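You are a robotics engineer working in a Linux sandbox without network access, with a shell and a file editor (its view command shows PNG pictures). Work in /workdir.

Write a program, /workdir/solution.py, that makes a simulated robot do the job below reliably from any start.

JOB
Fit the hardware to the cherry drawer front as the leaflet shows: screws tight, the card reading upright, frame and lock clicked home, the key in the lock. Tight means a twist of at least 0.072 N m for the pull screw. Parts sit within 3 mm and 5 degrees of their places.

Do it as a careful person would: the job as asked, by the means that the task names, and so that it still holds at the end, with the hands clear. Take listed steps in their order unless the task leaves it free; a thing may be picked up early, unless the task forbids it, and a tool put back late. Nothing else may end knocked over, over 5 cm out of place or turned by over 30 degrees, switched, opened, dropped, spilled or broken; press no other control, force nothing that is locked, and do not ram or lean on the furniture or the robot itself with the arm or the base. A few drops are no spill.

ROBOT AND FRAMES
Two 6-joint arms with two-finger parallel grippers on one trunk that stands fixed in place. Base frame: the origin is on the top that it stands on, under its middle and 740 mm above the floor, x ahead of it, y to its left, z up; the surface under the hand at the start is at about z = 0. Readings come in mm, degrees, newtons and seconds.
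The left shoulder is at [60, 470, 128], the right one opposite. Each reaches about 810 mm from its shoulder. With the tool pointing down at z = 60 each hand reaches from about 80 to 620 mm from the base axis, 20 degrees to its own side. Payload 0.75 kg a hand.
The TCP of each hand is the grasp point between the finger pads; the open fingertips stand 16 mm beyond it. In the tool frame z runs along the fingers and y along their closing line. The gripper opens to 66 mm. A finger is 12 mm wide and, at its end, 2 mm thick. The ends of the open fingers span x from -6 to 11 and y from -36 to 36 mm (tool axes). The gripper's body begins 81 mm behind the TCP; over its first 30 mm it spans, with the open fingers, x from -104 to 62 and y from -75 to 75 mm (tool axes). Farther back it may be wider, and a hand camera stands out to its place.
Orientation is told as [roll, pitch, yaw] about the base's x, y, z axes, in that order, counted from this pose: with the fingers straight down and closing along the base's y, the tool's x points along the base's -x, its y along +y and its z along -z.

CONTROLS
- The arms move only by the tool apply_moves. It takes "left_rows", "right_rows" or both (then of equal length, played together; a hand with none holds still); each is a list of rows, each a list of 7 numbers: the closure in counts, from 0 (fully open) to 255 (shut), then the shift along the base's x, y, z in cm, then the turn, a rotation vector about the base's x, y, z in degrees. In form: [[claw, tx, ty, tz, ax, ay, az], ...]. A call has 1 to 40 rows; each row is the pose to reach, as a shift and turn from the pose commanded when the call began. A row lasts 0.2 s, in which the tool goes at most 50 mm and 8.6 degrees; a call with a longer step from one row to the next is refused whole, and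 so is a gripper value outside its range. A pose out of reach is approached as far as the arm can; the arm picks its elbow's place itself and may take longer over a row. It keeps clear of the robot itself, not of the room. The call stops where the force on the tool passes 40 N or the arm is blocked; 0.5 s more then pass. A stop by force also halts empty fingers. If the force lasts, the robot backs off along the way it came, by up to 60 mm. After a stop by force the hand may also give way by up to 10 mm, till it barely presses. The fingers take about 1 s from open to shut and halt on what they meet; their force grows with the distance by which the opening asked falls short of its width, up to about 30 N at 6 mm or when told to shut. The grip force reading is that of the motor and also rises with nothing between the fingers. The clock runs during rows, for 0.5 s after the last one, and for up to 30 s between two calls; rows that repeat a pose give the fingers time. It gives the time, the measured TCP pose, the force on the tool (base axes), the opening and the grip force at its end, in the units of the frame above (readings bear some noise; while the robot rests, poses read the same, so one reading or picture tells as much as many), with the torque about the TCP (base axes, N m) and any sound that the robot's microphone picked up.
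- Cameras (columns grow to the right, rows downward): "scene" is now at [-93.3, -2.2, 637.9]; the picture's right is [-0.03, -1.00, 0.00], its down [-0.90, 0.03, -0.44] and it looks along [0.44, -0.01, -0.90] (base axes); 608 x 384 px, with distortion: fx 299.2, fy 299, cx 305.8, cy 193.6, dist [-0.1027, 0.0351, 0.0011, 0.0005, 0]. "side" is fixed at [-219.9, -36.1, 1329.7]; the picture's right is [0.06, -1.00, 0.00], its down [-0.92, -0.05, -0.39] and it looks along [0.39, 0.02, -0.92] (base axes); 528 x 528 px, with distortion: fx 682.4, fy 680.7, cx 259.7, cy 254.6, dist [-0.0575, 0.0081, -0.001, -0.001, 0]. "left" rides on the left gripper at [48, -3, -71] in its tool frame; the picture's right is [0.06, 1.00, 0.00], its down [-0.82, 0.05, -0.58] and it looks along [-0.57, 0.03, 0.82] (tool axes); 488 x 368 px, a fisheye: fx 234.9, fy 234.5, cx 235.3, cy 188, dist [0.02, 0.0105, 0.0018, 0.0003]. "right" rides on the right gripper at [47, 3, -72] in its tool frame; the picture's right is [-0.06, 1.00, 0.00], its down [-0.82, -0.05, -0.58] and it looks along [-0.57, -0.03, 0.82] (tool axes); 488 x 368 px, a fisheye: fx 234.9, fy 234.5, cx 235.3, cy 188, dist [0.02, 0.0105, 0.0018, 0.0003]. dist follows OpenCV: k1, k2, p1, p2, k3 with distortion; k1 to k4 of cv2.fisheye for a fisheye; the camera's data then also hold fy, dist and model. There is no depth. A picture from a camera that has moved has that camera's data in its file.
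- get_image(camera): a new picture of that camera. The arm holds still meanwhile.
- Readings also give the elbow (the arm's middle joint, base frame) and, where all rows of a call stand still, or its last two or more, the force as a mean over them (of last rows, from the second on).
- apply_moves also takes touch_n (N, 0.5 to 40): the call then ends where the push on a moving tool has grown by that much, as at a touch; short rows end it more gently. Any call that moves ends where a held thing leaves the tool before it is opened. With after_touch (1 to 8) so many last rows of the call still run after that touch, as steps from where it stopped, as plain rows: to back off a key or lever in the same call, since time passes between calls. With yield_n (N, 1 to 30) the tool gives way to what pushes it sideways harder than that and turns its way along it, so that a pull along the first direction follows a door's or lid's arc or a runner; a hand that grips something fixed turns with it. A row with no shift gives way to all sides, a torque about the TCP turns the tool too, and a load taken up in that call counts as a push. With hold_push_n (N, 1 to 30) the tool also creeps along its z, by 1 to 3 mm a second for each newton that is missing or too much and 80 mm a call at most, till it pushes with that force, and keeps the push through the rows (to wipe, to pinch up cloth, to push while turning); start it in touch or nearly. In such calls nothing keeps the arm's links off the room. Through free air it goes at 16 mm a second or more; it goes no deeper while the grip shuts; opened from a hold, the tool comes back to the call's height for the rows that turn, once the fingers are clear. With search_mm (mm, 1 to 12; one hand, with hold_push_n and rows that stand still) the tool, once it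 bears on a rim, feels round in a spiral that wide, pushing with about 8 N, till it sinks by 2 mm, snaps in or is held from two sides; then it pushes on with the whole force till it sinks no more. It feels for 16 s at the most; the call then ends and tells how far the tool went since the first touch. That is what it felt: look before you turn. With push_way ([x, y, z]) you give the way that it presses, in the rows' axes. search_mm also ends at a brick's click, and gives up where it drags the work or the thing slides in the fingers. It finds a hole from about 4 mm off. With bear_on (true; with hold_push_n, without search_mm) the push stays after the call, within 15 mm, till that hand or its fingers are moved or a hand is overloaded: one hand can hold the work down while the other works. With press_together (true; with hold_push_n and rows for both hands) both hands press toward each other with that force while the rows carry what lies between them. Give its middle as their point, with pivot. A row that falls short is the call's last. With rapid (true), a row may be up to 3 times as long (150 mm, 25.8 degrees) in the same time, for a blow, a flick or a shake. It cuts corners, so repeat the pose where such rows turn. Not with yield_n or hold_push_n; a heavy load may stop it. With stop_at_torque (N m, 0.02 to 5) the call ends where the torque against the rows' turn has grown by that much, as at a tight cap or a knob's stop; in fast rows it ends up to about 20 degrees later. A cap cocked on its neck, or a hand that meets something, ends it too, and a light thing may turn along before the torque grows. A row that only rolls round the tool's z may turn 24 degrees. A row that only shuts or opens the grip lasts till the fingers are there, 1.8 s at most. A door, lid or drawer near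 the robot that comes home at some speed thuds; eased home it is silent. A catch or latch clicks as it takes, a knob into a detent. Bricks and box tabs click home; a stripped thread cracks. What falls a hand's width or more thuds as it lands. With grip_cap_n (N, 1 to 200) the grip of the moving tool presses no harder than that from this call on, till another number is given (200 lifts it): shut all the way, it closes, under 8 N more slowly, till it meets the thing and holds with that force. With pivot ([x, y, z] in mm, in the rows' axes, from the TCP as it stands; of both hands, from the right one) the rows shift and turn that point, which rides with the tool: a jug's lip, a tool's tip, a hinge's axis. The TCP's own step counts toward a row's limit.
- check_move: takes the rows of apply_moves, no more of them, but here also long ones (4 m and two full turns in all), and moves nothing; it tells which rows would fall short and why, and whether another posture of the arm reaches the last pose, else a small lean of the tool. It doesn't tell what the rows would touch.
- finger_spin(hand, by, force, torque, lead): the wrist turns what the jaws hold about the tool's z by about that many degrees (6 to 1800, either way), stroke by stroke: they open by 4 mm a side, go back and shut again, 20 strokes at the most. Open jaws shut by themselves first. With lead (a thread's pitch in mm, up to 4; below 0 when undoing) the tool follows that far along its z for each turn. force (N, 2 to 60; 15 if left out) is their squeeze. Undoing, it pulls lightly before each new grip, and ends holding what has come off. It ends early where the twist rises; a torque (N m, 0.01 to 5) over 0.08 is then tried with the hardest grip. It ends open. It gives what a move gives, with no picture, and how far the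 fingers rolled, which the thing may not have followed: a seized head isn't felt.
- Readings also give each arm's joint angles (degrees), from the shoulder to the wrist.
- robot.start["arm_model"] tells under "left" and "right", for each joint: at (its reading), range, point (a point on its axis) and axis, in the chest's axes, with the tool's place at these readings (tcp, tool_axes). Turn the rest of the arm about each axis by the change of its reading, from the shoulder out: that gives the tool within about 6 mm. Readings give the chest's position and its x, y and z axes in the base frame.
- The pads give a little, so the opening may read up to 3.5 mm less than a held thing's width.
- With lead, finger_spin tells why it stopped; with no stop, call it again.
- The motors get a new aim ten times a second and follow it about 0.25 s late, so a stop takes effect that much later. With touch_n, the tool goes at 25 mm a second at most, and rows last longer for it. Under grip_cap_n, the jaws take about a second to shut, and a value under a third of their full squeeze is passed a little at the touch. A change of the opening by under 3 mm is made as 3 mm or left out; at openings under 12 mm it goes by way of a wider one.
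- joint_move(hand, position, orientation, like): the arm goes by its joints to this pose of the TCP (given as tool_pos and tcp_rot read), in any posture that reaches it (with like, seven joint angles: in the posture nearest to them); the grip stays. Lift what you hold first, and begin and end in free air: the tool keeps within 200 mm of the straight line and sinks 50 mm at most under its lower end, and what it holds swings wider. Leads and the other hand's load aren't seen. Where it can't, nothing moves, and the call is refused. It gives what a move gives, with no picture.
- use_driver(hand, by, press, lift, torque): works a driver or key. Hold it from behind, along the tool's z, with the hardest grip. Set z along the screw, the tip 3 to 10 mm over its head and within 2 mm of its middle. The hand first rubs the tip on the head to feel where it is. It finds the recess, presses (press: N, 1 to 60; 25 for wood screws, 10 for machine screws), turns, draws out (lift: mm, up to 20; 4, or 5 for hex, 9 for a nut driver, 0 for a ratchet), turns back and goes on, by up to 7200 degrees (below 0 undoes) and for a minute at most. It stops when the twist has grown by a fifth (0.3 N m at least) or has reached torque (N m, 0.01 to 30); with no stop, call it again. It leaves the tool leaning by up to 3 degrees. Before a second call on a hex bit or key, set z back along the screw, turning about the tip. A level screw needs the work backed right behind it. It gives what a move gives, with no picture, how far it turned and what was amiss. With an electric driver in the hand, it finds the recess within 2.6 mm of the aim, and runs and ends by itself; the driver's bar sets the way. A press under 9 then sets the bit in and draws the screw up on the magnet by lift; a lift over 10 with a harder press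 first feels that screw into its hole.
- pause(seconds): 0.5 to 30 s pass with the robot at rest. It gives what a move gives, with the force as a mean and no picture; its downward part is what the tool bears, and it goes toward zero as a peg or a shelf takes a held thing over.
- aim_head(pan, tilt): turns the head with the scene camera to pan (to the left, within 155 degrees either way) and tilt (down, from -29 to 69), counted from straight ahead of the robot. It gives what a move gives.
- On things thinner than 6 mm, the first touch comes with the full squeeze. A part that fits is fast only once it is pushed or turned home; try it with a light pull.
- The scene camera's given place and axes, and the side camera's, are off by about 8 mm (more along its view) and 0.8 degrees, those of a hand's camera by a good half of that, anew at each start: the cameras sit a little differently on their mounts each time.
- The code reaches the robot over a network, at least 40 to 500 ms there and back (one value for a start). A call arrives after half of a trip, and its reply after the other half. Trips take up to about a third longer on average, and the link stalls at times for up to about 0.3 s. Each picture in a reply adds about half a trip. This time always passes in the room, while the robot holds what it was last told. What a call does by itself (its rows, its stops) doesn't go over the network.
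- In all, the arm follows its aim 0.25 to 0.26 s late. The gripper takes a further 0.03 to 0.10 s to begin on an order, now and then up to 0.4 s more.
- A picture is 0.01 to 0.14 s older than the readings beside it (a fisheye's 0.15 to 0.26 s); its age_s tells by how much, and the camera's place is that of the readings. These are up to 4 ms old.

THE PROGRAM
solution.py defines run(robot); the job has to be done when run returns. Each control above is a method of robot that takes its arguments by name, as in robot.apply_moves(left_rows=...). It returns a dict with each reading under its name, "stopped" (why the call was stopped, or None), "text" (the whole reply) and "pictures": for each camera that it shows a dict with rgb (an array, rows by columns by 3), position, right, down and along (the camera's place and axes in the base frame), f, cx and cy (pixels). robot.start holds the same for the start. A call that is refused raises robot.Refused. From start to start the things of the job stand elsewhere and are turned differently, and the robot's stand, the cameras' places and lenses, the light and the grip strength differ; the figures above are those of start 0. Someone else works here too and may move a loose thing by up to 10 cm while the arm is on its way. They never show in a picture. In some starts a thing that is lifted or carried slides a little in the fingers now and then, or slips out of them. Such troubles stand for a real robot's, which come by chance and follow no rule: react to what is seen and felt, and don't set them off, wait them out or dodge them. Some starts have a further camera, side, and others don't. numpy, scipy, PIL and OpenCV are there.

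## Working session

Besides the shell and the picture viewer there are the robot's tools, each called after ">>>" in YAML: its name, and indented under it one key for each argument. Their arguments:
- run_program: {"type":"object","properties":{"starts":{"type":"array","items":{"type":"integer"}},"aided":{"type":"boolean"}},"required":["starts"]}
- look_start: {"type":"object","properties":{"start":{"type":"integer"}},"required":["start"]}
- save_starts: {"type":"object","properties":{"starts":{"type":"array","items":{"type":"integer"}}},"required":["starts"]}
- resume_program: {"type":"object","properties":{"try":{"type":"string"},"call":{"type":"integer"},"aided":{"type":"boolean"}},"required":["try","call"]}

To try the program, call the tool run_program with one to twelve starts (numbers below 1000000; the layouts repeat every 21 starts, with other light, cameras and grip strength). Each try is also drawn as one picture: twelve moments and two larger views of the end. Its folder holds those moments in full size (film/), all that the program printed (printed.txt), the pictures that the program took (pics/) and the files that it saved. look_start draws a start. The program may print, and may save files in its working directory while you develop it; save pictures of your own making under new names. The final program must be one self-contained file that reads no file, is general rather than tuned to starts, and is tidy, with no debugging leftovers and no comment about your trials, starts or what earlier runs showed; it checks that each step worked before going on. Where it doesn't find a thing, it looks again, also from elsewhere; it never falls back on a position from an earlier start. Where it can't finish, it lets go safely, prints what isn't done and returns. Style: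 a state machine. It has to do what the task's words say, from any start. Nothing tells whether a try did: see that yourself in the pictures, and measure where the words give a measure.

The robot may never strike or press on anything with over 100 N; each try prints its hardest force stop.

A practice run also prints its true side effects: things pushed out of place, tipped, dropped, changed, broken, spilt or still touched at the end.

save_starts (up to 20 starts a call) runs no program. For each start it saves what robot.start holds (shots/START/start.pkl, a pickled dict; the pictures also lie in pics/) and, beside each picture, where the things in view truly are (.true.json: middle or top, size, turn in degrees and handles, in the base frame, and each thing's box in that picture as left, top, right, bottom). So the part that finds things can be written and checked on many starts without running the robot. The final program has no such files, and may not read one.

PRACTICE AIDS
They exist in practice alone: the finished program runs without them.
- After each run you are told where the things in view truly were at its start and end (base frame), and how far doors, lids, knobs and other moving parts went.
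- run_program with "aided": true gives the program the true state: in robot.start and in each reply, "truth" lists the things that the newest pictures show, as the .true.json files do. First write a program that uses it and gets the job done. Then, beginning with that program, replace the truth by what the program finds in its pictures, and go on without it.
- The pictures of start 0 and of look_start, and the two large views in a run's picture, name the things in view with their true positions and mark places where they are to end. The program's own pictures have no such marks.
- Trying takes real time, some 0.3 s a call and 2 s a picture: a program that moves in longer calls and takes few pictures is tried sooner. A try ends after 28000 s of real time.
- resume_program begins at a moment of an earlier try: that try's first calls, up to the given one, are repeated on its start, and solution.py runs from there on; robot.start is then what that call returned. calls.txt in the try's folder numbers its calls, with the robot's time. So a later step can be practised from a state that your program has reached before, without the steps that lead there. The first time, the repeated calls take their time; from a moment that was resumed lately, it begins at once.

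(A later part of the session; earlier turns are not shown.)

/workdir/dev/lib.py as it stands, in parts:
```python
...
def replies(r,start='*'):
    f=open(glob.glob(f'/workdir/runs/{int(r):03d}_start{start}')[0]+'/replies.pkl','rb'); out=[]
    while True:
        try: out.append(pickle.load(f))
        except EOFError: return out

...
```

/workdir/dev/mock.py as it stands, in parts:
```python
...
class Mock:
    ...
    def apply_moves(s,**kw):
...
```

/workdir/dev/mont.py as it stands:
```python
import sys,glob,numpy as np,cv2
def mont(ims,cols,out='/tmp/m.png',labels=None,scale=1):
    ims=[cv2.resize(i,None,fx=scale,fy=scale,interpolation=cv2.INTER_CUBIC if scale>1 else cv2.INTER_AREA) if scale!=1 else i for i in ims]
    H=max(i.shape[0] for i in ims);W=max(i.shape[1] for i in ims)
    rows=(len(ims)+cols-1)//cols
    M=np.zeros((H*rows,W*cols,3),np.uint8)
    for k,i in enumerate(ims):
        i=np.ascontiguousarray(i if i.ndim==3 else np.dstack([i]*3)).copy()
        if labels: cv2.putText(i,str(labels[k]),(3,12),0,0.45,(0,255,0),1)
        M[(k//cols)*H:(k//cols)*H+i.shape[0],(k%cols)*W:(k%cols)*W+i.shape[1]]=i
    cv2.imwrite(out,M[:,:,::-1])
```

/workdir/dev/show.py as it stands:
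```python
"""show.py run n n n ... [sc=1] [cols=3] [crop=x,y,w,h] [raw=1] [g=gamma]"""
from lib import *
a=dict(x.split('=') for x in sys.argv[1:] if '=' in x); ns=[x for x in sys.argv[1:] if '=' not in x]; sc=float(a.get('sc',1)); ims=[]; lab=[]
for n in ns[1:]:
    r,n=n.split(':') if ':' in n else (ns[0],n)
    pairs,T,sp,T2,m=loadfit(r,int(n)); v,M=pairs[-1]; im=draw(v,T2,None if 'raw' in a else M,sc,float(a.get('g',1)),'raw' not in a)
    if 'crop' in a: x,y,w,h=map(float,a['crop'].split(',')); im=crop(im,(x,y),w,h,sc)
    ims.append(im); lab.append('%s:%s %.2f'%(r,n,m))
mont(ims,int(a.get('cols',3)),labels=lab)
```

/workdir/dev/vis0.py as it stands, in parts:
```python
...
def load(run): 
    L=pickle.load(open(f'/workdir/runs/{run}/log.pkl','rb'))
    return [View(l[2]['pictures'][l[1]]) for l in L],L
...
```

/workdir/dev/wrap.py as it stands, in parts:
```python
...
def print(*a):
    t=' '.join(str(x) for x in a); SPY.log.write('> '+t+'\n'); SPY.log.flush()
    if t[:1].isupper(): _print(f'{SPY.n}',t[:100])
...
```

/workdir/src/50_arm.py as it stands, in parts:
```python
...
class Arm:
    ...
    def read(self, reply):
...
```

View /workdir/runs/063_start39/film.png

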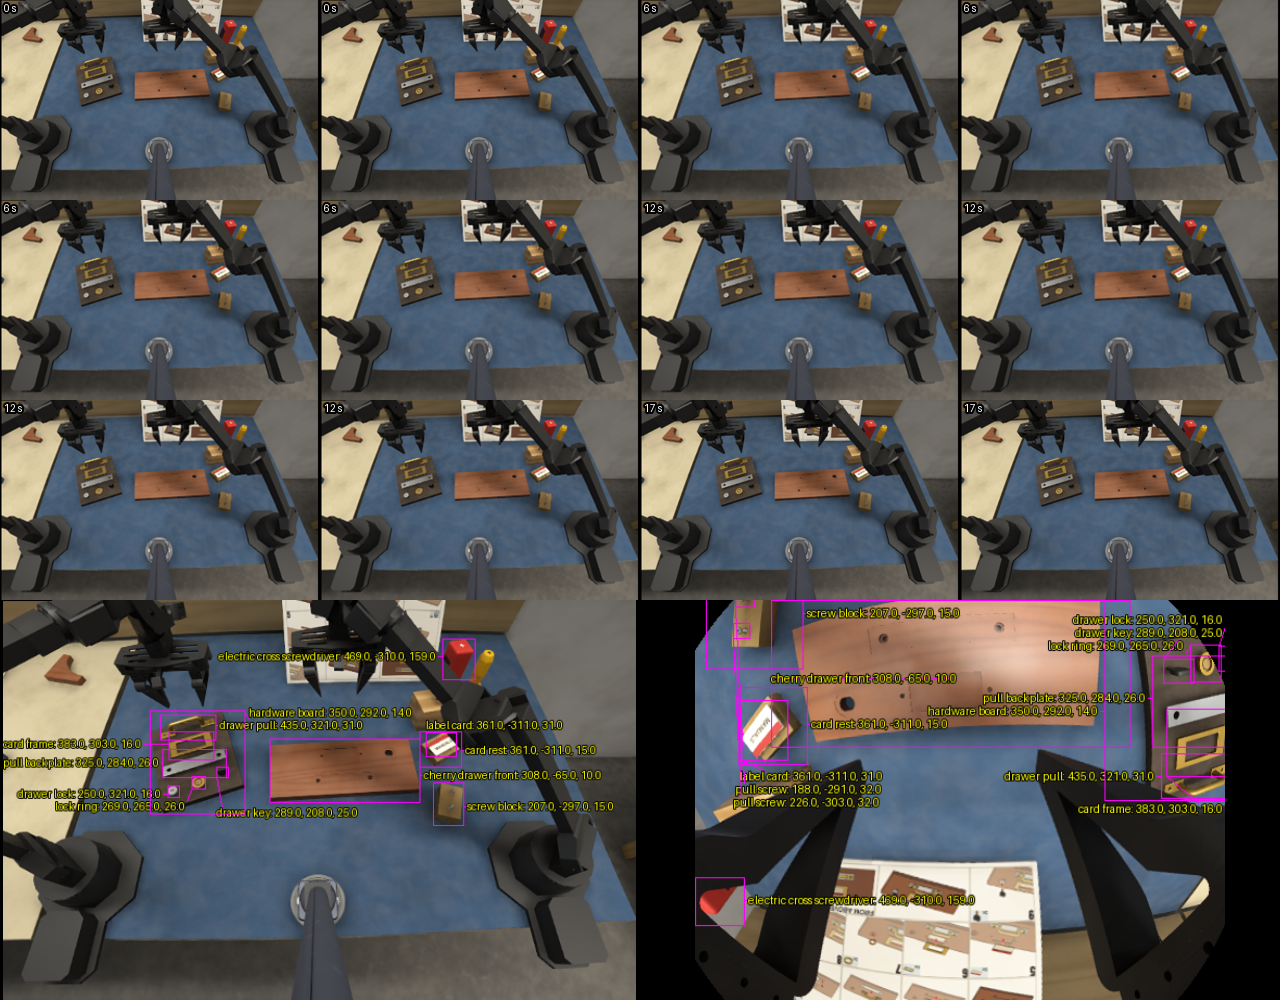

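```bash
cd /workdir && cat dev/lib.py | head -60; python3 - <<'E'
import pickle,numpy as np
np.set_printoptions(precision=1,suppress=True,linewidth=160)
f=open('runs/063_start39/replies.pkl','rb')
for i in range(2):
    n,k,kw,o=pickle.load(f)
    print(n,k,o['right_joint angles'],o['right_tool_pos'])
    print(np.array(kw['right_rows'])[:26])
st=pickle.load(open('runs/063_start39/state_0000.pkl','rb'))[3]['right']
print(st['q'],st['aim'],st['T'],st['reply']['right_joint angles'],st['reply']['arm_model']['right']['range'])
E
```

```text
import sys,pickle,time,glob,os; sys.path.insert(0,'/workdir/dev')
from mont import mont
exec(''.join(open(f).read() for f in sorted(glob.glob('/workdir/src/*.py'))))
np.set_printoptions(precision=2,suppress=True,linewidth=170)
def note(*a): pass
def nudged(T,x): return T@pose(rotation(x[3:6]),x[:3])
def rundir(r): r=(str(r)+'.*').split('.'); return sorted(glob.glob(f'/workdir/runs/{int(r[0]):03d}_start{r[1]}'))[0]
def loadfit(r,n):
    who,ps,T,spread,T2,m=pickle.load(open(f'{rundir(r)}/fit{n:03d}.pkl','rb')); pairs=[]
    for d,M in ps:
        v=View.__new__(View); v.__dict__.update(d)
        if isinstance(v.image,int): v.image=cv2.imread(f'{rundir(r)}/view{v.image}.png'); v.hidden=cv2.imdecode(v.hidden,0)
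        v.image=with_yellowness(v.image.astype(np.float32))
        if M.shape[1]==10: M=np.c_[M[:,:6],M[:,9],M[:,6:9],0*M[:,0]]
        pairs.append((v,M.astype(float)))
    return pairs,T,spread,T2,m
def draw(v,T,M,sc=1.5,gamma=1,mask=True):
    im=(255*(v.image[...,:3]/255)**gamma).astype(np.uint8)
    im=cv2.resize(im,None,fx=sc,fy=sc,interpolation=cv2.INTER_CUBIC)
    if mask:
        c,_=cv2.findContours(cv2.resize(v.hidden,None,fx=sc,fy=sc,interpolation=0),cv2.RETR_LIST,cv2.CHAIN_APPROX_NONE); cv2.drawContours(im,c,-1,(0,200,255),1)
    if M is not None:
        P,uv,n,ok=find_edges(v,T,M,1.5)
        if len(P):
            p=v.pixels(T,P); ok=ok&(abs(((p-uv)*n).sum(1))<.9)
            for q,o in zip((p+.5)*sc-.5,ok): cv2.circle(im,(int(round(q[0])),int(round(q[1]))),1,(0,255,0) if o else (255,0,255),-1)
    return im
def crop(im,c,w,h,sc):
    x,y=int(c[0]*sc),int(c[1]*sc); w=int(w*sc);h=int(h*sc)
    return np.pad(im,((h,h),(w,w),(0,0)))[y+h//2:y+h//2+h,x+w//2:x+w//2+w]
from scipy.optimize import least_squares
def dims(views,make,p0,sd=1.5,spread=(3,3,3,1,1,1),verbose=True,reaches=(4,3,2,1.5,1.5)):
    """views: [(view,T)], make(p,i)->edge model; joint fit of named dims and poses"""
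    names=list(p0); p=np.array([p0[k] for k in names],float); n=len(p); x=np.r_[p,np.zeros(6*len(views))]
    D=lambda x:dict(zip(names,x[:n]))
    for reach in reaches:
        obs=[]
        for i,(v,T) in enumerate(views):
            M=make(D(x),i); Ti=nudged(T,x[n+6*i:n+6*i+6]); P,uv,nr,ok=find_edges(v,Ti,M,reach)
            idx=np.array([np.argmin(norm(M[:,:3]-q,axis=1)) for q in P[ok]],int); obs.append((idx,uv[ok],nr[ok]))
        def res(x):
            r=[((v.pixels(nudged(T,x[n+6*i:n+6*i+6]),make(D(x),i)[idx,:3])-uv)*nr).sum(1) for i,((v,T),(idx,uv,nr)) in enumerate(zip(views,obs))]
            return np.r_[np.concatenate(r),.3*(x[:n]-p)/sd,.3*x[n:]/np.tile(spread,len(views))]
        s=least_squares(res,x,loss='cauchy',f_scale=.4); x=s.x
    e=np.sqrt(np.diag(inv(s.jac.T@s.jac)))*.3
    if verbose: print({k:'%.2f±%.2f'%(a,b) for k,a,b in zip(names,x,e)},'med',np.median(abs(s.fun)).round(2))
    return D(x),[nudged(T,x[n+6*i:n+6*i+6]) for i,(v,T) in enumerate(views)]

def replies(r,start='*'):
    f=open(glob.glob(f'/workdir/runs/{int(r):03d}_start{start}')[0]+'/replies.pkl','rb'); out=[]
    while True:
        try: out.append(pickle.load(f))
        except EOFError: return out

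def fitlist(r):
    """[(fit number, caller, call number, state, part)]"""
    import re
    out=[]; n=0; st=pt=''
    for l in open(rundir(r)+'/log.txt'):
        m=re.match(r'(\d+) ',l)
1 apply_moves [56.9, 50.7, 0.0, 3.3, 0.2, 125.8, 56.7] [340.5, -39.8, 248.3]
[[  0.   -0.1  -0.2   0.3   1.4  -1.    0.1]
 [  0.   -0.1  -0.2   0.3   1.4  -1.    0.1]
 [  0.   -0.9  -0.8   0.7  -0.2   0.2   0.1]
 [  0.   -2.3  -2.2   1.5   0.4  -0.1   0.1]
 [  0.   -4.4  -4.3   2.6   0.6  -0.2   0.1]
 [  0.   -6.6  -6.6   3.8   0.8  -0.3   0.1]
 [  0.   -8.6  -8.7   4.9   1.   -0.4   0.1]
 [  0.  -10.1 -10.2   5.7   1.2  -0.5   0.1]
 [  0.  -10.7 -11.    6.1   0.9  -0.4   0.1]
 [  0.  -10.5 -11.6   6.1   1.2  -0.6   0.1]
 [  0.  -10.6 -13.4   6.    1.1  -0.6   0.1]
 [  0.  -10.7 -16.2   6.    0.9  -0.6   0.1]
 [  0.  -10.8 -19.6   6.    0.8  -0.6   0. ]
 [  0.  -11.  -23.7   6.    0.3  -0.3   0. ]
 [  0.  -11.1 -27.8   6.1   0.1  -0.3   0. ]
 [  0.  -11.3 -32.    6.1  -0.1  -0.3   0. ]
 [  0.  -11.4 -35.9   6.2  -0.3  -0.3   0. ]
 [  0.  -11.5 -39.3   6.3  -0.4  -0.3  -0. ]
 [  0.  -11.6 -42.1   6.4  -0.5  -0.2  -0. ]
 [  0.  -11.7 -43.9   6.5  -0.6  -0.2  -0. ]
 [  0.  -11.7 -44.5   6.7  -0.6  -0.4  -0. ]
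 [  0.  -11.7 -44.5   6.7  -0.6  -0.4  -0. ]
 [  0.  -11.5 -44.4   6.6  -0.5  -0.3   0.1]]
2 apply_moves [56.9, 50.8, 0.0, 2.2, 0.2, 125.9, 56.7] [340.5, -39.9, 252.3]
[[  0.    0.1   0.3  -1.2  -0.    0.1   0.1]
 [  0.    0.1   0.3  -1.2  -0.    0.1   0.1]
 [  0.   -0.7  -0.3  -1.1  -1.    0.8   0.2]
 [  0.   -2.3  -2.   -0.8  -1.1   0.8   0.2]
 [  0.   -4.5  -4.2  -0.4  -1.2   0.8   0.1]
 [  0.   -6.7  -6.4   0.1  -1.3   0.8   0. ]
 [  0.   -8.3  -8.    0.4  -1.4   0.8   0. ]
 [  0.   -9.   -8.7   0.6  -1.4   0.9   0. ]
 [  0.   -8.9  -9.5   0.6  -1.4   0.9   0. ]
 [  0.   -8.9 -11.3   0.6  -1.4   0.9   0.2]
 [  0.   -9.  -14.1   0.7  -1.5   0.9   0.2]
 [  0.   -9.1 -17.6   0.8  -1.6   0.9   0.2]
 [  0.   -9.5 -21.7   1.4  -0.8   0.2  -0.1]
 [  0.   -9.6 -25.9   1.5  -1.    0.1   0.1]
 [  0.   -9.8 -30.    1.5  -1.3   0.1   0.1]
 [  0.   -9.9 -33.9   1.6  -1.5   0.1   0.1]
 [  0.  -10.  -37.4   1.7  -1.7   0.1   0. ]
 [  0.  -10.1 -40.1   1.8  -1.9   0.1   0. ]
 [  0.  -10.2 -41.9   1.9  -2.    0.1   0. ]
 [  0.  -10.2 -42.6   2.   -2.    0.4   0. ]
 [  0.  -10.2 -42.6   2.   -2.    0.4   0. ]
 [  0.  -10.  -42.5   1.9  -2.    0.6  -0.1]]
[ 56.6  51.9  11.5  -0.  118.6  56.6] [ 56.6  49.8  11.3   0.  118.3  56.6] [[ -1.   -0.   -0.  354.2]
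 [  0.    1.   -0.  -23.9]
 [  0.   -0.   -1.  201.3]
 [  0.    0.    0.    1. ]] [56.6, 51.9, 0.0, 11.4, 0.0, 118.6, 56.5] [[-175.0, 175.0], [-104.0, 70.0], [0.0, 0.0], [2.0, 178.0], [-175.0, 175.0], [-105.0, 126.0], [-175.0, 175.0]]
```

```bash
cd /workdir && cp solution.py /tmp/sol_063.py && cat > solution.py <<'E'
def run(robot):
    def show(tag, o):
        print(tag, o['right_tool_pos'], o['right_tcp_rot'], o['right_joint angles'], o.get('stopped'), [l for l in o['text'].split('\n') if 'reach' in l])
    show('start', robot.start)
    show('zero', robot.apply_moves(right_rows=[[0, 0, 0, 0, 0, 0, 0]] * 2))
    print(robot.check_move(right_rows=[[0, 0, 0, z, 0, 0, 0] for z in (.3, 1, 2, 4)])['text'][:400])
    show('in', robot.apply_moves(right_rows=[[0, -.55 * s, -.83 * s, 0, 0, 0, 0] for s in (.2, .6, 1.2, 2, 3, 4, 5)]))
    show('out', robot.apply_moves(right_rows=[[0, .55 * s, .83 * s, .6 * s, 0, 0, 0] for s in (1, 2, 3, 4, 5, 6, 7)]))
    show('in', robot.apply_moves(right_rows=[[0, -.55 * s, -.83 * s, 0, 0, 0, 0] for s in (.2, .6, 1.2, 2, 3, 4, 5)]))
    show('out', robot.apply_moves(right_rows=[[0, .55 * s, .83 * s, .3 * s, 0, 0, 0] for s in (1, 2, 3, 4, 5, 6, 7)]))
    show('joint', robot.joint_move(hand='right', position=[310, -90, 240], orientation=[0, 0, 0]))
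E
```

```text
(no output)
```

>>> run_program:
  starts: [39]
  aided: true

```text
start 39: the program ran to its end; ended at 11 s after 7 calls; force stops 0; side effects: none; picture: runs/064_start39/film.png
truly, at the start (base frame, mm): cherry drawer front middle [308.0, -65.0, 10.0], turned -88.0 degrees; pull backplate middle [325.0, 284.0, 26.0], turned -71.0 degrees; drawer pull middle [435.0, 321.0, 31.0], turned -71.0 degrees; label card middle [361.0, -311.0, 31.0], turned -60.0 degrees; lock ring middle [269.0, 265.0, 26.0], turned -71.0 degrees; drawer key middle [289.0, 208.0, 25.0], turned -71.0 degrees; pull screw middle [188.0, -291.0, 32.0], turned -107.0 degrees; pull screw middle [226.0, -303.0, 32.0], turned -107.0 degrees; card frame middle [383.0, 303.0, 16.0], turned -71.0 degrees; drawer lock middle [250.0, 321.0, 16.0], turned -71.0 degrees; hardware board middle [350.0, 292.0, 14.0], turned -71.0 degrees; electric cross screwdriver middle [469.0, -310.0, 159.0], turned -78.0 degrees; way bar (green end pushed in: it drives in; red: o middle [465.0, -311.0, 108.0], slid to 5.0 (shut -5.0, open 5.0); electric cross screwdriver shaft middle [470.0, -310.0, 55.0], turned to -0.0 degrees (shut 0.0, open 360.0); card rest middle [361.0, -311.0, 15.0], turned -60.0 degrees; screw block middle [207.0, -297.0, 15.0], turned -107.0 degrees
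truly, at the end (base frame, mm): cherry drawer front middle [308.0, -65.0, 10.0], turned -88.0 degrees; pull backplate middle [325.0, 284.0, 26.0], turned -71.0 degrees; drawer pull middle [435.0, 321.0, 31.0], turned -71.0 degrees; label card middle [361.0, -311.0, 31.0], turned -60.0 degrees; lock ring middle [269.0, 265.0, 26.0], turned -71.0 degrees; drawer key middle [289.0, 208.0, 25.0], turned -71.0 degrees; pull screw middle [188.0, -291.0, 32.0], turned -107.0 degrees; pull screw middle [226.0, -303.0, 32.0], turned -107.0 degrees; card frame middle [383.0, 303.0, 16.0], turned -71.0 degrees; drawer lock middle [250.0, 321.0, 16.0], turned -71.0 degrees; hardware board middle [350.0, 292.0, 14.0], turned -71.0 degrees; electric cross screwdriver middle [469.0, -310.0, 159.0], turned -78.0 degrees; way bar (green end pushed in: it drives in; red: o middle [465.0, -311.0, 108.0], slid to 5.0 (shut -5.0, open 5.0); card rest middle [361.0, -311.0, 15.0], turned -60.0 degrees; screw block middle [207.0, -297.0, 15.0], turned -107.0 degrees; electric cross screwdriver shaft middle [470.0, -310.0, 55.0], turned to -0.0 degrees (shut 0.0, open 360.0)
truly, parts that move: way bar (green end pushed in: it drives in; red: o slides from -5 (shut) to 5 (open) mm: 5 at the start, 5 to 5 on the way, 5 at the end; electric cross screwdriver shaft turns from 0 (shut) to 360 (open) degrees: -0 at the start, -0 to -0 on the way, -0 at the end
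start [354.2, -23.9, 201.3] [-1.6, 1.0, 0.0] [56.6, 51.9, 0.0, 11.4, 0.0, 118.6, 56.5] None []
zero [354.1, -23.4, 197.6] [-1.9, 1.3, 0.0] [56.6, 52.5, 0.0, 11.1, 0.0, 118.8, 56.5] None []
right hand would fall short: row 2, 3, 4 (row 2: the arm is stretched; short by 8.0 mm and 0.0 degrees; no clear posture reaches the last pose from here; it does with the tool turned by [30.0, 0.0, 0.0] degrees about the base axes)
in [326.9, -63.6, 192.9] [-2.6, 1.8, 0.0] [56.7, 29.3, 0.0, 54.5, 0.1, 99.3, 56.6] None []
out [346.9, -35.1, 229.7] [-1.1, 0.7, 0.1] [56.6, 47.5, 0.0, 14.2, 0.0, 119.6, 56.4] None ['right hand out of reach, approached as far as the arm can: row 5 (row 5: the arm is stretched; short by 14.0 mm and 0.0 degrees)']
in [320.8, -73.0, 218.5] [-2.6, 1.7, 0.0] [56.7, 27.2, 0.0, 53.2, 0.1, 102.7, 56.6] None []
out [341.8, -42.4, 240.9] [-1.5, 1.0, 0.1] [56.6, 45.1, 0.0, 16.5, 0.0, 120.2, 56.4] None ['right hand out of reach, approached as far as the arm can: row 5 (row 5: the arm is stretched; short by 9.0 mm and 0.0 degrees)']
joint [312.2, -85.3, 222.0] [-2.0, 1.3, 0.0] [56.7, 22.8, 0.0, 59.6, 0.1, 100.0, 56.7] None []
```

```bash
cd /workdir && python3 dev/lg.py 63 start=40 from=222 to=320 w=200; sed -n '/=== drive/,/=== recover/p' runs/063_start40/log.txt | head -30 | grep -v "^   fit" | cut -c1-200
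```

```text
##### /063_start40
 235:.71 236:.71 237:.68 238:.71 239:.70 240:.70 241:.71 242:.61 243:.71 244:.71 245:.60 246:.73 247:.68 248:.71 249:.71 250:.62 251:.70 252:.60 253:.70 254:.64 255:.71 256:.60 257:.55 258:.60 259:.69 260:.82 261:.78 262:1.00 263:.73 264:1.00 265:.95 266:.95 267:.95> driver [ -0.2 0.6 165.1] 0.9
 268:.87> docked [-0.4 1.1 4.8] [ 0.2 -0.0]
=== aim_bit tightening @235 t=389.0
 269:.95 270:.93 271:.93> driver [ 1.3 0.6 165.0] 0.9
 272:.93 273:.94 274:.93 275:.93> driver [ 1.4 0.6 165.0] 0.9
 276:.80 277:.88 278:.88> bit [-58.5 -37.1 47.3] [ 0.2 -0.4]
 279:.87 280:.77> bit [-59.4 -33.8 37.5] [-0.4 -0.2]
 281:.88 282:.86> bit [-59.5 -34.1 37.1] [-0.6 -0.1 ]
=== drive tightening @253 t=424.1
 283:.87 284:.82> bit [-61.7 -30.4 26.0] [ 0.1 -0.4]
> sunk [5.9 6.0 5.8]
> truth [201. -32. 241.] [('cross screwdriver' [512.0 -334.0 101.0] -72.0 1) ('electric cross screwdriver' [208.0 -50.0 229.0] 1.0 2)]
> Trouble in drive: the screw did not run in
=== recover tightening @262 t=441.7
=== aim_bit tightening @264 t=452.1
 285:.83 286:.81 287:.81> driver [ -4.6 -0.2 164.9] 0.8
 288:.95 289:.89 290:.90 291:.90> driver [ -4.3 -0.3 164.9] 0.8
 292:.86 293:.89 294:.66> bit [-61.9 -42.6 49.0] [-0.8 0.0]
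 295:.89 296:.69> bit [-60.6 -33.7 37.5] [ 0.2 -0.2]
 297:.87 298:.75> bit [-59.9 -33.8 37.4] [ 0.5 -0.4]
=== drive tightening @281 t=480.4
 299:.86 300:.49> truth [210. -22. 184.] [('cross screwdriver' [512.0 -334.0 101.0] -72.0 1) ('electric cross screwdriver' [216.0 -40.0 173.0] 0.0 3)]
> Trouble in drive: the left camera does not show the bit
=== recover tightening @287 t=491.2
=== aim_bit tightening @289 t=503.5
 301:.82 302:.84 303:.84> driver [-10.3 -0.9 164.5] 0.8
 304:.98 305:.83 306:.87 307:.87> driver [-10.3 -0.9 164.5] 0.8
 308:.83 309:.88 310:.75> bit [-64.2 -41.8 39.0] [0.4 0.2]
 311:.89 312:.70> bit [-59.1 -33.8 38.4] [ 0.1 -0.4]
 313:.88 314:.75> bit [-60.1 -34.4 38.6] [ 0.1 -0.2]
=== drive tightening @308 t=535.6
 315:.83 316:.77> bit [-54.7 -32.8 20.1 ] [-0.1 0.2]
> sunk [11.7 11.6 12.0]
> truth [206. -24. 246.] [('cross screwdriver' [512.0 -334.0 101.0] -72.0 1) ('electric cross screwdriver' [213.0 -43.0 235.0] 0.0 2)]
> Trouble in drive: the screw did not run in
=== recover tightening @317 t=553.5
=== aim_bit tightening @320 t=564.9
=== drive tightening after call 253 t=424.1
254 426.5 apply_moves [] r [200.1, -32.3, 196.8] [-3.0, -2.6, 90.6] F[-0.1, 0.3, -3.7] w41.7 g22.0  
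255 428.4 apply_moves [] r [200.2, -31.9, 195.4] [-3.1, -2.8, 90.6] F[-1.5, -3.2, -3.3] w41.7 g21.4  
256 430.5 apply_moves [] r [197.6, -30.7, 190.7] [-2.6, -2.5, 90.6] F[-0.1, 0.4, 8.9] w41.7 g21.5  
257 432.6 apply_moves [] r [198.8, -30.9, 190.6] [-2.4, -2.6, 90.6] F[-2.5, -9.2, 4.5] w41.7 g22.4  
258 434.7 apply_moves [] r [200.7, -29.5, 190.8] [-2.3, -3.2, 90.7] F[0.8, 5.4, 13.6] w41.7 g22.0  
259 434.7 get_image [('camera', 'left')]   
> lean [1.04 0.16 0.03]
> bit [-61.71 -30.43  26.09] [ 0.19 -0.49]
> sunk [5.99 6.09 5.89] 
260 437.1 apply_moves [] r [201.1, -30.2, 192.4] [-2.2, -3.2, 90.6] F[-0.1, -2.4, -9.2] w41.7 g21.8  
261 439.6 apply_moves [] r [201.3, -29.6, 203.9] [-2.3, -3.5, 90.6] F[-1.5, -7.8, -12.6] w41.7 g22.0  
262 441.7 apply_moves [] r [200.8, -31.7, 241.0] [-2.4, -3.0, 90.5] F[-3.8, -12.5, -10.8] w41.7 g22.4  
> truth [201. -32. 241.] [('cross screwdriver', [512.0, -334.0, 101.0], -72.0, 1), ('electric cross screwdriver', [208.0, -50.0, 229.0], 1.0, 2)]
> Trouble in drive: the screw did not run in
=== recover tightening after call 262 t=441.7
=== drive tightening after call 281 t=480.4
282 482.8 apply_moves [] r [207.8, -24.9, 202.1] [-1.6, -1.7, 89.7] F[-0.2, 1.8, -1.0] w41.7 g21.4  
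283 484.9 apply_moves [] r [207.4, -25.1, 199.6] [-1.6, -1.6, 89.7] F[2.8, 5.8, 2.0] w41.7 g21.6  
284 487.1 apply_moves [] r [207.7, -24.2, 189.9] [-1.2, -0.8, 89.8] F[-1.1, -0.4, 4.4] w41.7 g21.8  
285 489.1 apply_moves [] r [209.9, -23.8, 184.8] [-0.7, -0.7, 89.9] F[-3.1, -10.0, -1.5] w42.0 g21.9  
286 491.2 apply_moves [] r [209.9, -21.7, 183.6] [-0.6, -1.1, 89.8] F[-1.7, -4.3, 3.5] w41.7 g21.9  
287 491.2 get_image [('camera', 'left')]   
> lean [1.19 0.18 0.03]
> truth [210. -22. 184.] [('cross screwdriver', [512.0, -334.0, 101.0], -72.0, 1), ('electric cross screwdriver', [216.0, -40.0, 173.0], 0.0, 3)]
> Trouble in drive: the left camera does not show the bit
```

```bash
cd /workdir && python3 dev/show.py 63.40 277 282 284 298 300 316 sc=2.2 cols=3 crop=235,130,210,220; python3 - <<'E'
exec(open('/workdir/dev/lib.py').read())
for n,k,kw,o in replies(63,40):
    if 225<=n<=320 and o.get('truth'):
        T={t['name']+str(round(t['centre'][0]/50) if 'screw' == t['name'][-5:] else ''):t for t in o['truth']}
        s=[(k[-12:],t['centre'],t.get('tilt'),t.get('yaw')) for k,t in T.items() if k.startswith(('pull screw4','electric cross screwdriver','cherry')) and 'centre' in t]
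        print(n,k[:5],kw.get('camera',''),o['right_tool_pos'],s)
E
```

```text
225 apply  [488.3, -248.3, 256.5] [('drawer front', [268.0, -16.0, 10.0], 0, 1.0), ('pull screw4', [215.0, -55.0, 29.0], 79, -124.0), (' screwdriver', [485.0, -255.0, 159.0], 0, -72.0)]Traceback (most recent call last):
  File "<stdin>", line 6, in <module>
KeyError: 'right_tool_pos'
```

View /tmp/m.png

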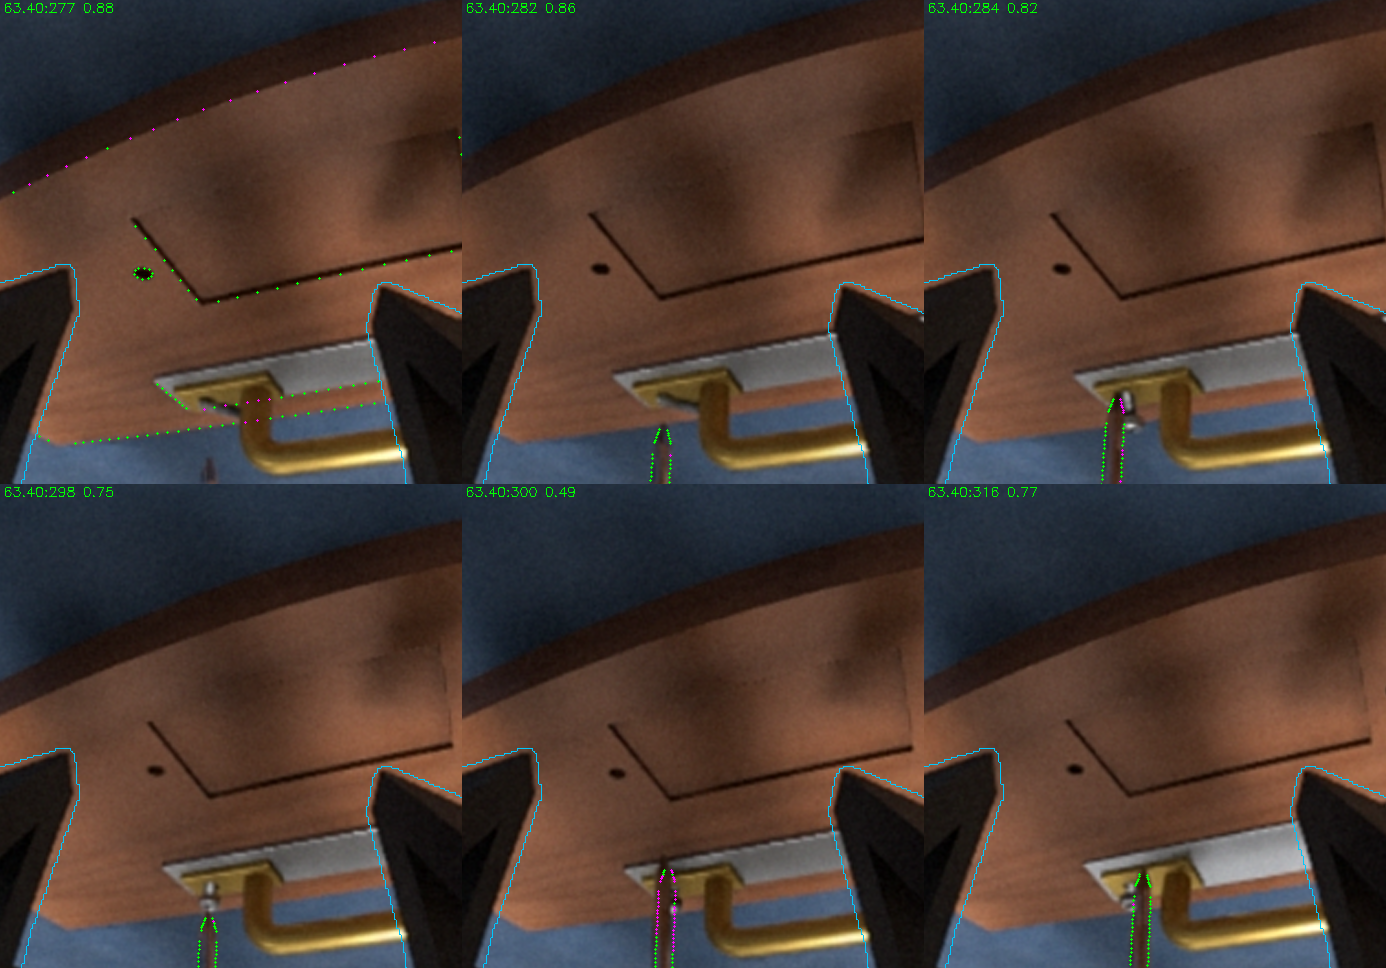

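```bash
cd /workdir && grep "=== " runs/063_start40/log.txt | grep "near screw"; awk '/=== insert near screw/,/=== choose near screw/' runs/063_start40/log.txt | grep -v get_image | grep -v "lean\|feel match\|locate match" | cut -c1-200;  python3 - <<'E'
exec(open('/workdir/dev/lib.py').read())
last=None
for n,k,kw,o in replies(63,40):
    if 120<=n<=225 and o.get('truth'):
        s=[(t['centre'],t.get('tilt')) for t in o['truth'] if t['name']=='pull screw' and abs(t['centre'][0]-208)<30]
        if s!=last: print(n,k[:5],o.get('right_tool_pos'),s)
        last=s
E
```

```text
=== take near screw after call 115 t=206.0
=== carry near screw after call 134 t=231.2
=== insert near screw after call 138 t=237.7
=== let_go near screw after call 150 t=252.6
=== check near screw after call 153 t=258.2
=== choose near screw after call 155 t=259.9
=== insert near screw after call 138 t=237.7
139 239.9 apply_moves [] r [199.5, -36.0, 59.6] [2.4, -11.9, 1.0] F[-1.0, 0.3, -1.6] w8.1 g21.9  
> held [-0.19  0.13 -1.77] [ 0.36  0.12 -0.  ] 0.9111111111111111
   fit119 sight match 0.93 d [-0.39 -0.1  -0.  ] [ 0. -0.  0.] at [202.2  -35.69  14.87] yaw 1.29 tilt [-0. -0.]
>    off [ 0.7  -0.2  15.05  0.18  0.36  0.09]
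141 242.0 apply_moves [] r [197.6, -36.0, 59.6] [2.2, -11.8, 1.1] F[0.1, -0.5, -0.4] w8.1 g22.1  
142 243.7 apply_moves [] r [198.9, -36.2, 59.6] [2.3, -11.8, 0.9] F[-1.3, -2.0, 1.5] w8.1 g22.3  
143 245.3 apply_moves [] r [199.1, -35.8, 59.6] [2.4, -11.8, 0.9] F[-2.0, -8.9, 0.0] w8.1 g22.1  
> held [-0.18  0.12 -1.79] [ 0.23  0.15 -0.  ] 0.8695652173913043
   fit124 sight match 0.85 d [-0.07  0.05 -0.  ] [-0. -0.  0.] at [202.61 -35.76  14.76] yaw 1.25 tilt [-0.  0.]
>    off [-0.11  0.04 15.14  0.01  0.43  0.03]
145 247.8 apply_moves [] r [198.6, -35.9, 55.0] [3.0, -11.9, 0.9] F[-1.0, -0.7, 4.0] w8.1 g22.1  
> held [-0.05  0.19 -1.76] [ 0.52 -0.37 -0.  ] 0.8222222222222222
   fit129 sight match 0.00 d [-0.  0.  0.] [ 0.  0. -0.] at [202.64 -35.67  15.15] yaw 1.31 tilt [-0.  0.]
>    off [-0.47  0.26 10.19  0.91 -0.17  0.08]
147 250.2 apply_moves [] r [199.5, -34.3, 54.4] [3.6, -12.2, 1.0] F[0.5, -1.2, 6.7] w8.1 g22.5  
> held [-0.1  -1.01 -2.32] [-2.78  0.45  0.  ] 0.6818181818181818
   fit134 sight match 0.00 d [-0.  0.  0.] [-0.  0.  0.] at [202.36 -35.73  15.13] yaw 1.29 tilt [0. 0.]
>    off [ 0.89  1.03  9.05 -1.78  0.26  0.33]
149 252.6 apply_moves [] r [198.8, -34.4, 54.4] [3.5, -12.2, 0.7] F[1.4, 1.2, 9.4] w8.1 g22.0  
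> held [ 0.13 -0.51 -2.12] [-1.48 -0.54  0.  ] 0.6956521739130435
   fit139 sight match 0.00 d [0. 0. 0.] [-0. -0.  0.] at [202.41 -35.56  15.22] yaw 1.27 tilt [ 0. -0.]
>    off [ 0.38  1.17  9.17 -0.64 -0.77  0.02]
=== let_go near screw after call 150 t=252.6
151 254.2 apply_moves [('grip_cap_n', 200)] r [198.2, -34.7, 51.8] [3.2, -12.2, 0.8] F[0.6, -2.6, 5.0] w17.1 g0.1  
152 256.7 apply_moves [] r [197.9, -32.5, 64.3] [1.8, -11.9, 0.9] F[0.6, -1.0, -1.7] w17.1 g0.0  
153 258.2 apply_moves [] r [197.3, -32.6, 79.4] [1.3, -11.7, 1.5] F[-0.3, 0.3, -4.3] w17.1 g0.2  
=== check near screw after call 153 t=258.2
   fit141 best match 0.50 d [-0.91  0.13 -0.43] [-0.02  0.    0.  ] at [201.88 -35.12  14.56] yaw 1.12 tilt [-0.    0.02]
   fit142 best match 0.42 d [-0.87 -0.08  0.03] [ 0.01 -0.01  0.  ] at [204.39 -39.87  15.02] yaw 1.12 tilt [-0.01 -0.01]
>    lies [-0.91  0.13 -0.43 -0.02  0.    0.  ] 0.5
155 259.9 apply_moves [] r [197.2, -34.0, 79.8] [1.0, -11.6, 1.5] F[-1.0, -8.5, -4.9] w17.1 g0.0  
=== choose near screw after call 155 t=259.9
120 apply [203.0, -303.1, 92.8] [([203.0, -311.0, 32.0], 0)]
129 apply [202.3, -300.7, 52.0] [([204.0, -311.0, 32.0], 2)]
130 apply [200.3, -302.9, 55.0] [([201.0, -314.0, 36.0], 2)]
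131 apply [200.4, -304.4, 64.9] [([201.0, -315.0, 45.0], 2)]
132 get_i None [([201.0, -315.0, 46.0], 2)]
133 apply [198.3, -306.5, 91.9] [([199.0, -317.0, 73.0], 2)]
135 apply [197.6, -43.9, 104.7] [([205.0, -59.0, 87.0], 4)]
137 apply [199.6, -33.9, 75.7] [([205.0, -48.0, 58.0], 3)]
139 apply [199.5, -36.0, 59.6] [([207.0, -50.0, 42.0], 2)]
140 get_i None [([207.0, -51.0, 42.0], 2)]
141 apply [197.6, -36.0, 59.6] [([205.0, -50.0, 42.0], 2)]
142 apply [198.9, -36.2, 59.6] [([206.0, -51.0, 42.0], 2)]
143 apply [199.1, -35.8, 59.6] [([206.0, -50.0, 42.0], 2)]
145 apply [198.6, -35.9, 55.0] [([206.0, -50.0, 37.0], 2)]
147 apply [199.5, -34.3, 54.4] [([207.0, -49.0, 37.0], 3)]
149 apply [198.8, -34.4, 54.4] [([206.0, -49.0, 37.0], 2)]
151 apply [198.2, -34.7, 51.8] [([213.0, -53.0, 32.0], 44)]
157 get_i None []
173 apply [235.4, -307.7, 88.2] [([236.0, -317.0, 69.0], 3)]
175 apply [326.4, -33.4, 107.2] []
182 get_i None [([213.0, -53.0, 32.0], 44)]
184 get_i None []
188 get_i None [([213.0, -53.0, 32.0], 45)]
190 get_i None []
194 get_i None [([214.0, -54.0, 32.0], 50)]
207 apply [324.8, -38.7, 50.7] [([215.0, -55.0, 29.0], 79)]
```

```bash
cd /workdir && python3 - <<'E'
exec(open('/workdir/dev/lib.py').read())
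last=None
for n,k,kw,o in replies(63,40):
    if 240<=n<=435 and o.get('truth'):
        s=[(t['name'][-5:],t['centre'],t.get('tilt')) for t in o['truth'] if t['name'] in('pull screw','drawer pull','cherry drawer front') and (abs(t['centre'][0]-208)<30 or t['name']!='pull screw')]
        sh=[t['centre'] for t in o['truth'] if t['name'].endswith('shaft')]
        if s!=last and len(s)==3: print(n,k[:5],o.get('right_tool_pos'),s,sh); last=s
E
cat > dev/st.py <<'E'
"""st.py RUN... : final insert heights and check matches per part"""
import sys,glob,re,collections
H=collections.defaultdict(list); M=collections.defaultdict(list); R=collections.defaultdict(list)
for r in sys.argv[1:]:
  for d in sorted(glob.glob(f'/workdir/runs/{int(r):03d}_start*')):
    st=pt=''; off=None; offs=[]
    for l in open(d+'/log.txt'):
        m=re.match(r'=== (\w+) (.*) after',l)
        if m:
            if st=='insert' and m[1]=='let_go':
                H[pt.split()[-1]].append(round(off,1)); R[pt.split()[-1]].append(sum(b>a+2.5 for a,b in zip(offs,offs[1:])))
            st,pt=m[1],m[2]; offs=[]
        if l.startswith('>    off'): off=float(l.split('[')[1].split(']')[0].split()[2]); offs.append(off)
        if l.startswith('>    lies') and st=='check': M[pt.split()[-1]].append(round(float(l.split(']')[1]),2))
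for k in H: print(k,'heights',sorted(H[k]),'retries',collections.Counter(R[k]))
for k in M: print(k,'match',len(M[k]),sorted(M[k])[:12])
E
python3 dev/st.py 61 63
```

```text
240 apply [203.1, -35.5, 212.3] [('front', [268.0, -16.0, 10.0], 0), (' pull', [268.0, -50.0, 37.0], 0), ('screw', [215.0, -55.0, 29.0], 79)] []
256 apply [197.6, -30.7, 190.7] [('front', [268.0, -16.0, 10.0], 0), (' pull', [268.0, -50.0, 37.0], 0), ('screw', [212.0, -52.0, 32.0], 30)] [[205.0, -50.0, 75.0]]
257 apply [198.8, -30.9, 190.6] [('front', [268.0, -16.0, 10.0], 0), (' pull', [268.0, -50.0, 37.0], 0), ('screw', [211.0, -52.0, 31.0], 23)] [[205.0, -50.0, 75.0]]
258 apply [200.7, -29.5, 190.8] [('front', [268.0, -16.0, 10.0], 0), (' pull', [268.0, -50.0, 37.0], 0), ('screw', [209.0, -52.0, 28.0], 12)] [[207.0, -47.0, 75.0]]
260 apply [201.1, -30.2, 192.4] [('front', [268.0, -16.0, 10.0], 0), (' pull', [268.0, -50.0, 37.0], 0), ('screw', [208.0, -51.0, 24.0], 0)] [[208.0, -44.0, 77.0]]
284 apply [207.7, -24.2, 189.9] [('front', [268.0, -16.0, 10.0], 0), (' pull', [268.0, -50.0, 37.0], 1), ('screw', [208.0, -51.0, 24.0], 0)] [[212.0, -43.0, 75.0]]
285 apply [209.9, -23.8, 184.8] [('front', [268.0, -16.0, 10.0], 0), (' pull', [268.0, -48.0, 37.0], 7), ('screw', [208.0, -51.0, 24.0], 0)] [[214.0, -40.0, 70.0]]
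286 apply [209.9, -21.7, 183.6] [('front', [268.0, -16.0, 10.0], 0), (' pull', [268.0, -50.0, 37.0], 0), ('screw', [208.0, -51.0, 24.0], 0)] [[213.0, -36.0, 69.0]]
311 apply [204.7, -22.2, 189.1] [('front', [268.0, -16.0, 10.0], 0), (' pull', [268.0, -50.0, 37.0], 2), ('screw', [208.0, -51.0, 24.0], 0)] [[211.0, -43.0, 75.0]]
312 apply [210.5, -23.2, 189.2] [('front', [268.0, -16.0, 10.0], 0), (' pull', [268.0, -49.0, 37.0], 3), ('screw', [208.0, -51.0, 24.0], 0)] [[217.0, -43.0, 75.0]]
313 apply [210.0, -21.7, 188.8] [('front', [268.0, -16.0, 10.0], 0), (' pull', [268.0, -47.0, 37.0], 9), ('screw', [208.0, -51.0, 24.0], 0)] [[217.0, -41.0, 75.0]]
315 apply [210.9, -21.5, 193.2] [('front', [268.0, -16.0, 10.0], 0), (' pull', [268.0, -51.0, 37.0], 0), ('screw', [208.0, -51.0, 24.0], 0)] [[218.0, -38.0, 79.0]]
379 apply [212.2, -26.4, 188.6] [('front', [268.0, -16.0, 10.0], 0), (' pull', [268.0, -50.0, 37.0], 1), ('screw', [208.0, -51.0, 24.0], 0)] [[214.0, -44.0, 75.0]]
380 apply [212.9, -25.8, 188.4] [('front', [268.0, -16.0, 10.0], 0), (' pull', [268.0, -48.0, 37.0], 8), ('screw', [208.0, -51.0, 24.0], 0)] [[215.0, -43.0, 75.0]]
392 get_i None [('front', [268.0, -16.0, 10.0], 0), (' pull', [268.0, -50.0, 37.0], 0), ('screw', [208.0, -51.0, 24.0], 0)] [[211.0, -51.0, 96.0]]
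424 apply [207.1, -19.8, 188.3] [('front', [268.0, -16.0, 10.0], 0), (' pull', [268.0, -47.0, 37.0], 9), ('screw', [208.0, -51.0, 24.0], 0)] [[215.0, -40.0, 75.0]]
433 get_i None [('front', [268.0, -16.0, 10.0], 0), (' pull', [268.0, -50.0, 37.0], 0), ('screw', [208.0, -51.0, 24.0], 0)] [[484.0, -252.0, 150.0]]
pull heights [-1.0, -0.6, -0.4, -0.4, 0.0, 0.0, 0.0, 0.1, 0.1, 0.1, 0.2, 0.2, 0.2, 0.3, 0.3, 0.4, 0.4, 0.4, 0.4, 0.4, 0.7, 1.3, 1.5] retries Counter({0: 13, 1: 7, 4: 1, 2: 1, 5: 1})
screw heights [1.0, 1.0, 1.3, 1.7, 1.7, 1.7, 1.8, 1.9, 1.9, 2.0, 2.2, 2.3, 2.4, 2.5, 2.6, 2.6, 2.7, 2.7, 2.7, 2.7, 2.7, 2.7, 2.8, 2.9, 2.9, 2.9, 3.0, 3.0, 3.1, 3.1, 3.1, 3.2, 3.2, 3.3, 3.3, 3.4, 3.7, 3.8, 3.8, 4.6, 4.7, 4.8, 4.9, 5.1, 9.2, 9.4] retries Counter({0: 26, 1: 15, 2: 2, 8: 1, 4: 1, 3: 1})
frame heights [0.3, 0.3, 0.3, 0.3, 0.4, 0.4, 0.5, 0.5, 0.5, 0.6, 0.7, 0.8, 0.8, 0.9, 1.0, 1.0, 1.4, 1.4, 1.6, 2.0] retries Counter({0: 18, 1: 2})
lock heights [3.3, 4.1, 4.2, 4.3, 4.5, 4.7, 4.8, 5.0, 5.0, 5.0, 5.1, 5.3, 5.3, 5.6, 6.1, 6.1, 6.3, 6.4, 7.4, 12.8] retries Counter({0: 20})
key heights [-3.4, -1.8, -1.7, -1.6, -1.5, -1.5, -1.4, -1.4, -1.0, -0.9, -0.8, -0.7, -0.5, -0.5, -0.3, -0.2, 6.6, 9.2] retries Counter({1: 6, 0: 6, 2: 4, 6: 1, 10: 1})
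plate match 23 [0.92, 0.94, 0.94, 0.94, 0.95, 0.96, 0.97, 0.97, 0.98, 0.98, 0.99, 0.99]
pull match 23 [0.82, 0.86, 0.86, 0.86, 0.89, 0.89, 0.91, 0.92, 0.92, 0.93, 0.93, 0.93]
screw match 46 [0.5, 0.58, 0.59, 0.66, 0.66, 0.66, 0.7, 0.71, 0.71, 0.71, 0.71, 0.71]
card match 51 [0.89, 0.93, 0.96, 0.96, 0.98, 0.98, 0.98, 0.98, 1.0, 1.0, 1.0, 1.0]
frame match 28 [0.92, 0.93, 0.95, 0.96, 0.96, 0.97, 0.97, 0.97, 0.97, 0.99, 0.99, 0.99]
ring match 36 [0.47, 0.52, 0.54, 0.58, 0.58, 0.6, 0.61, 0.62, 0.63, 0.63, 0.63, 0.65]
lock match 38 [0.41, 0.65, 0.67, 0.71, 0.72, 0.72, 0.72, 0.73, 0.76, 0.76, 0.8, 0.81]
key match 18 [0.0, 0.2, 0.27, 0.27, 0.27, 0.27, 0.27, 0.33, 0.33, 0.87, 0.87, 0.9]
```

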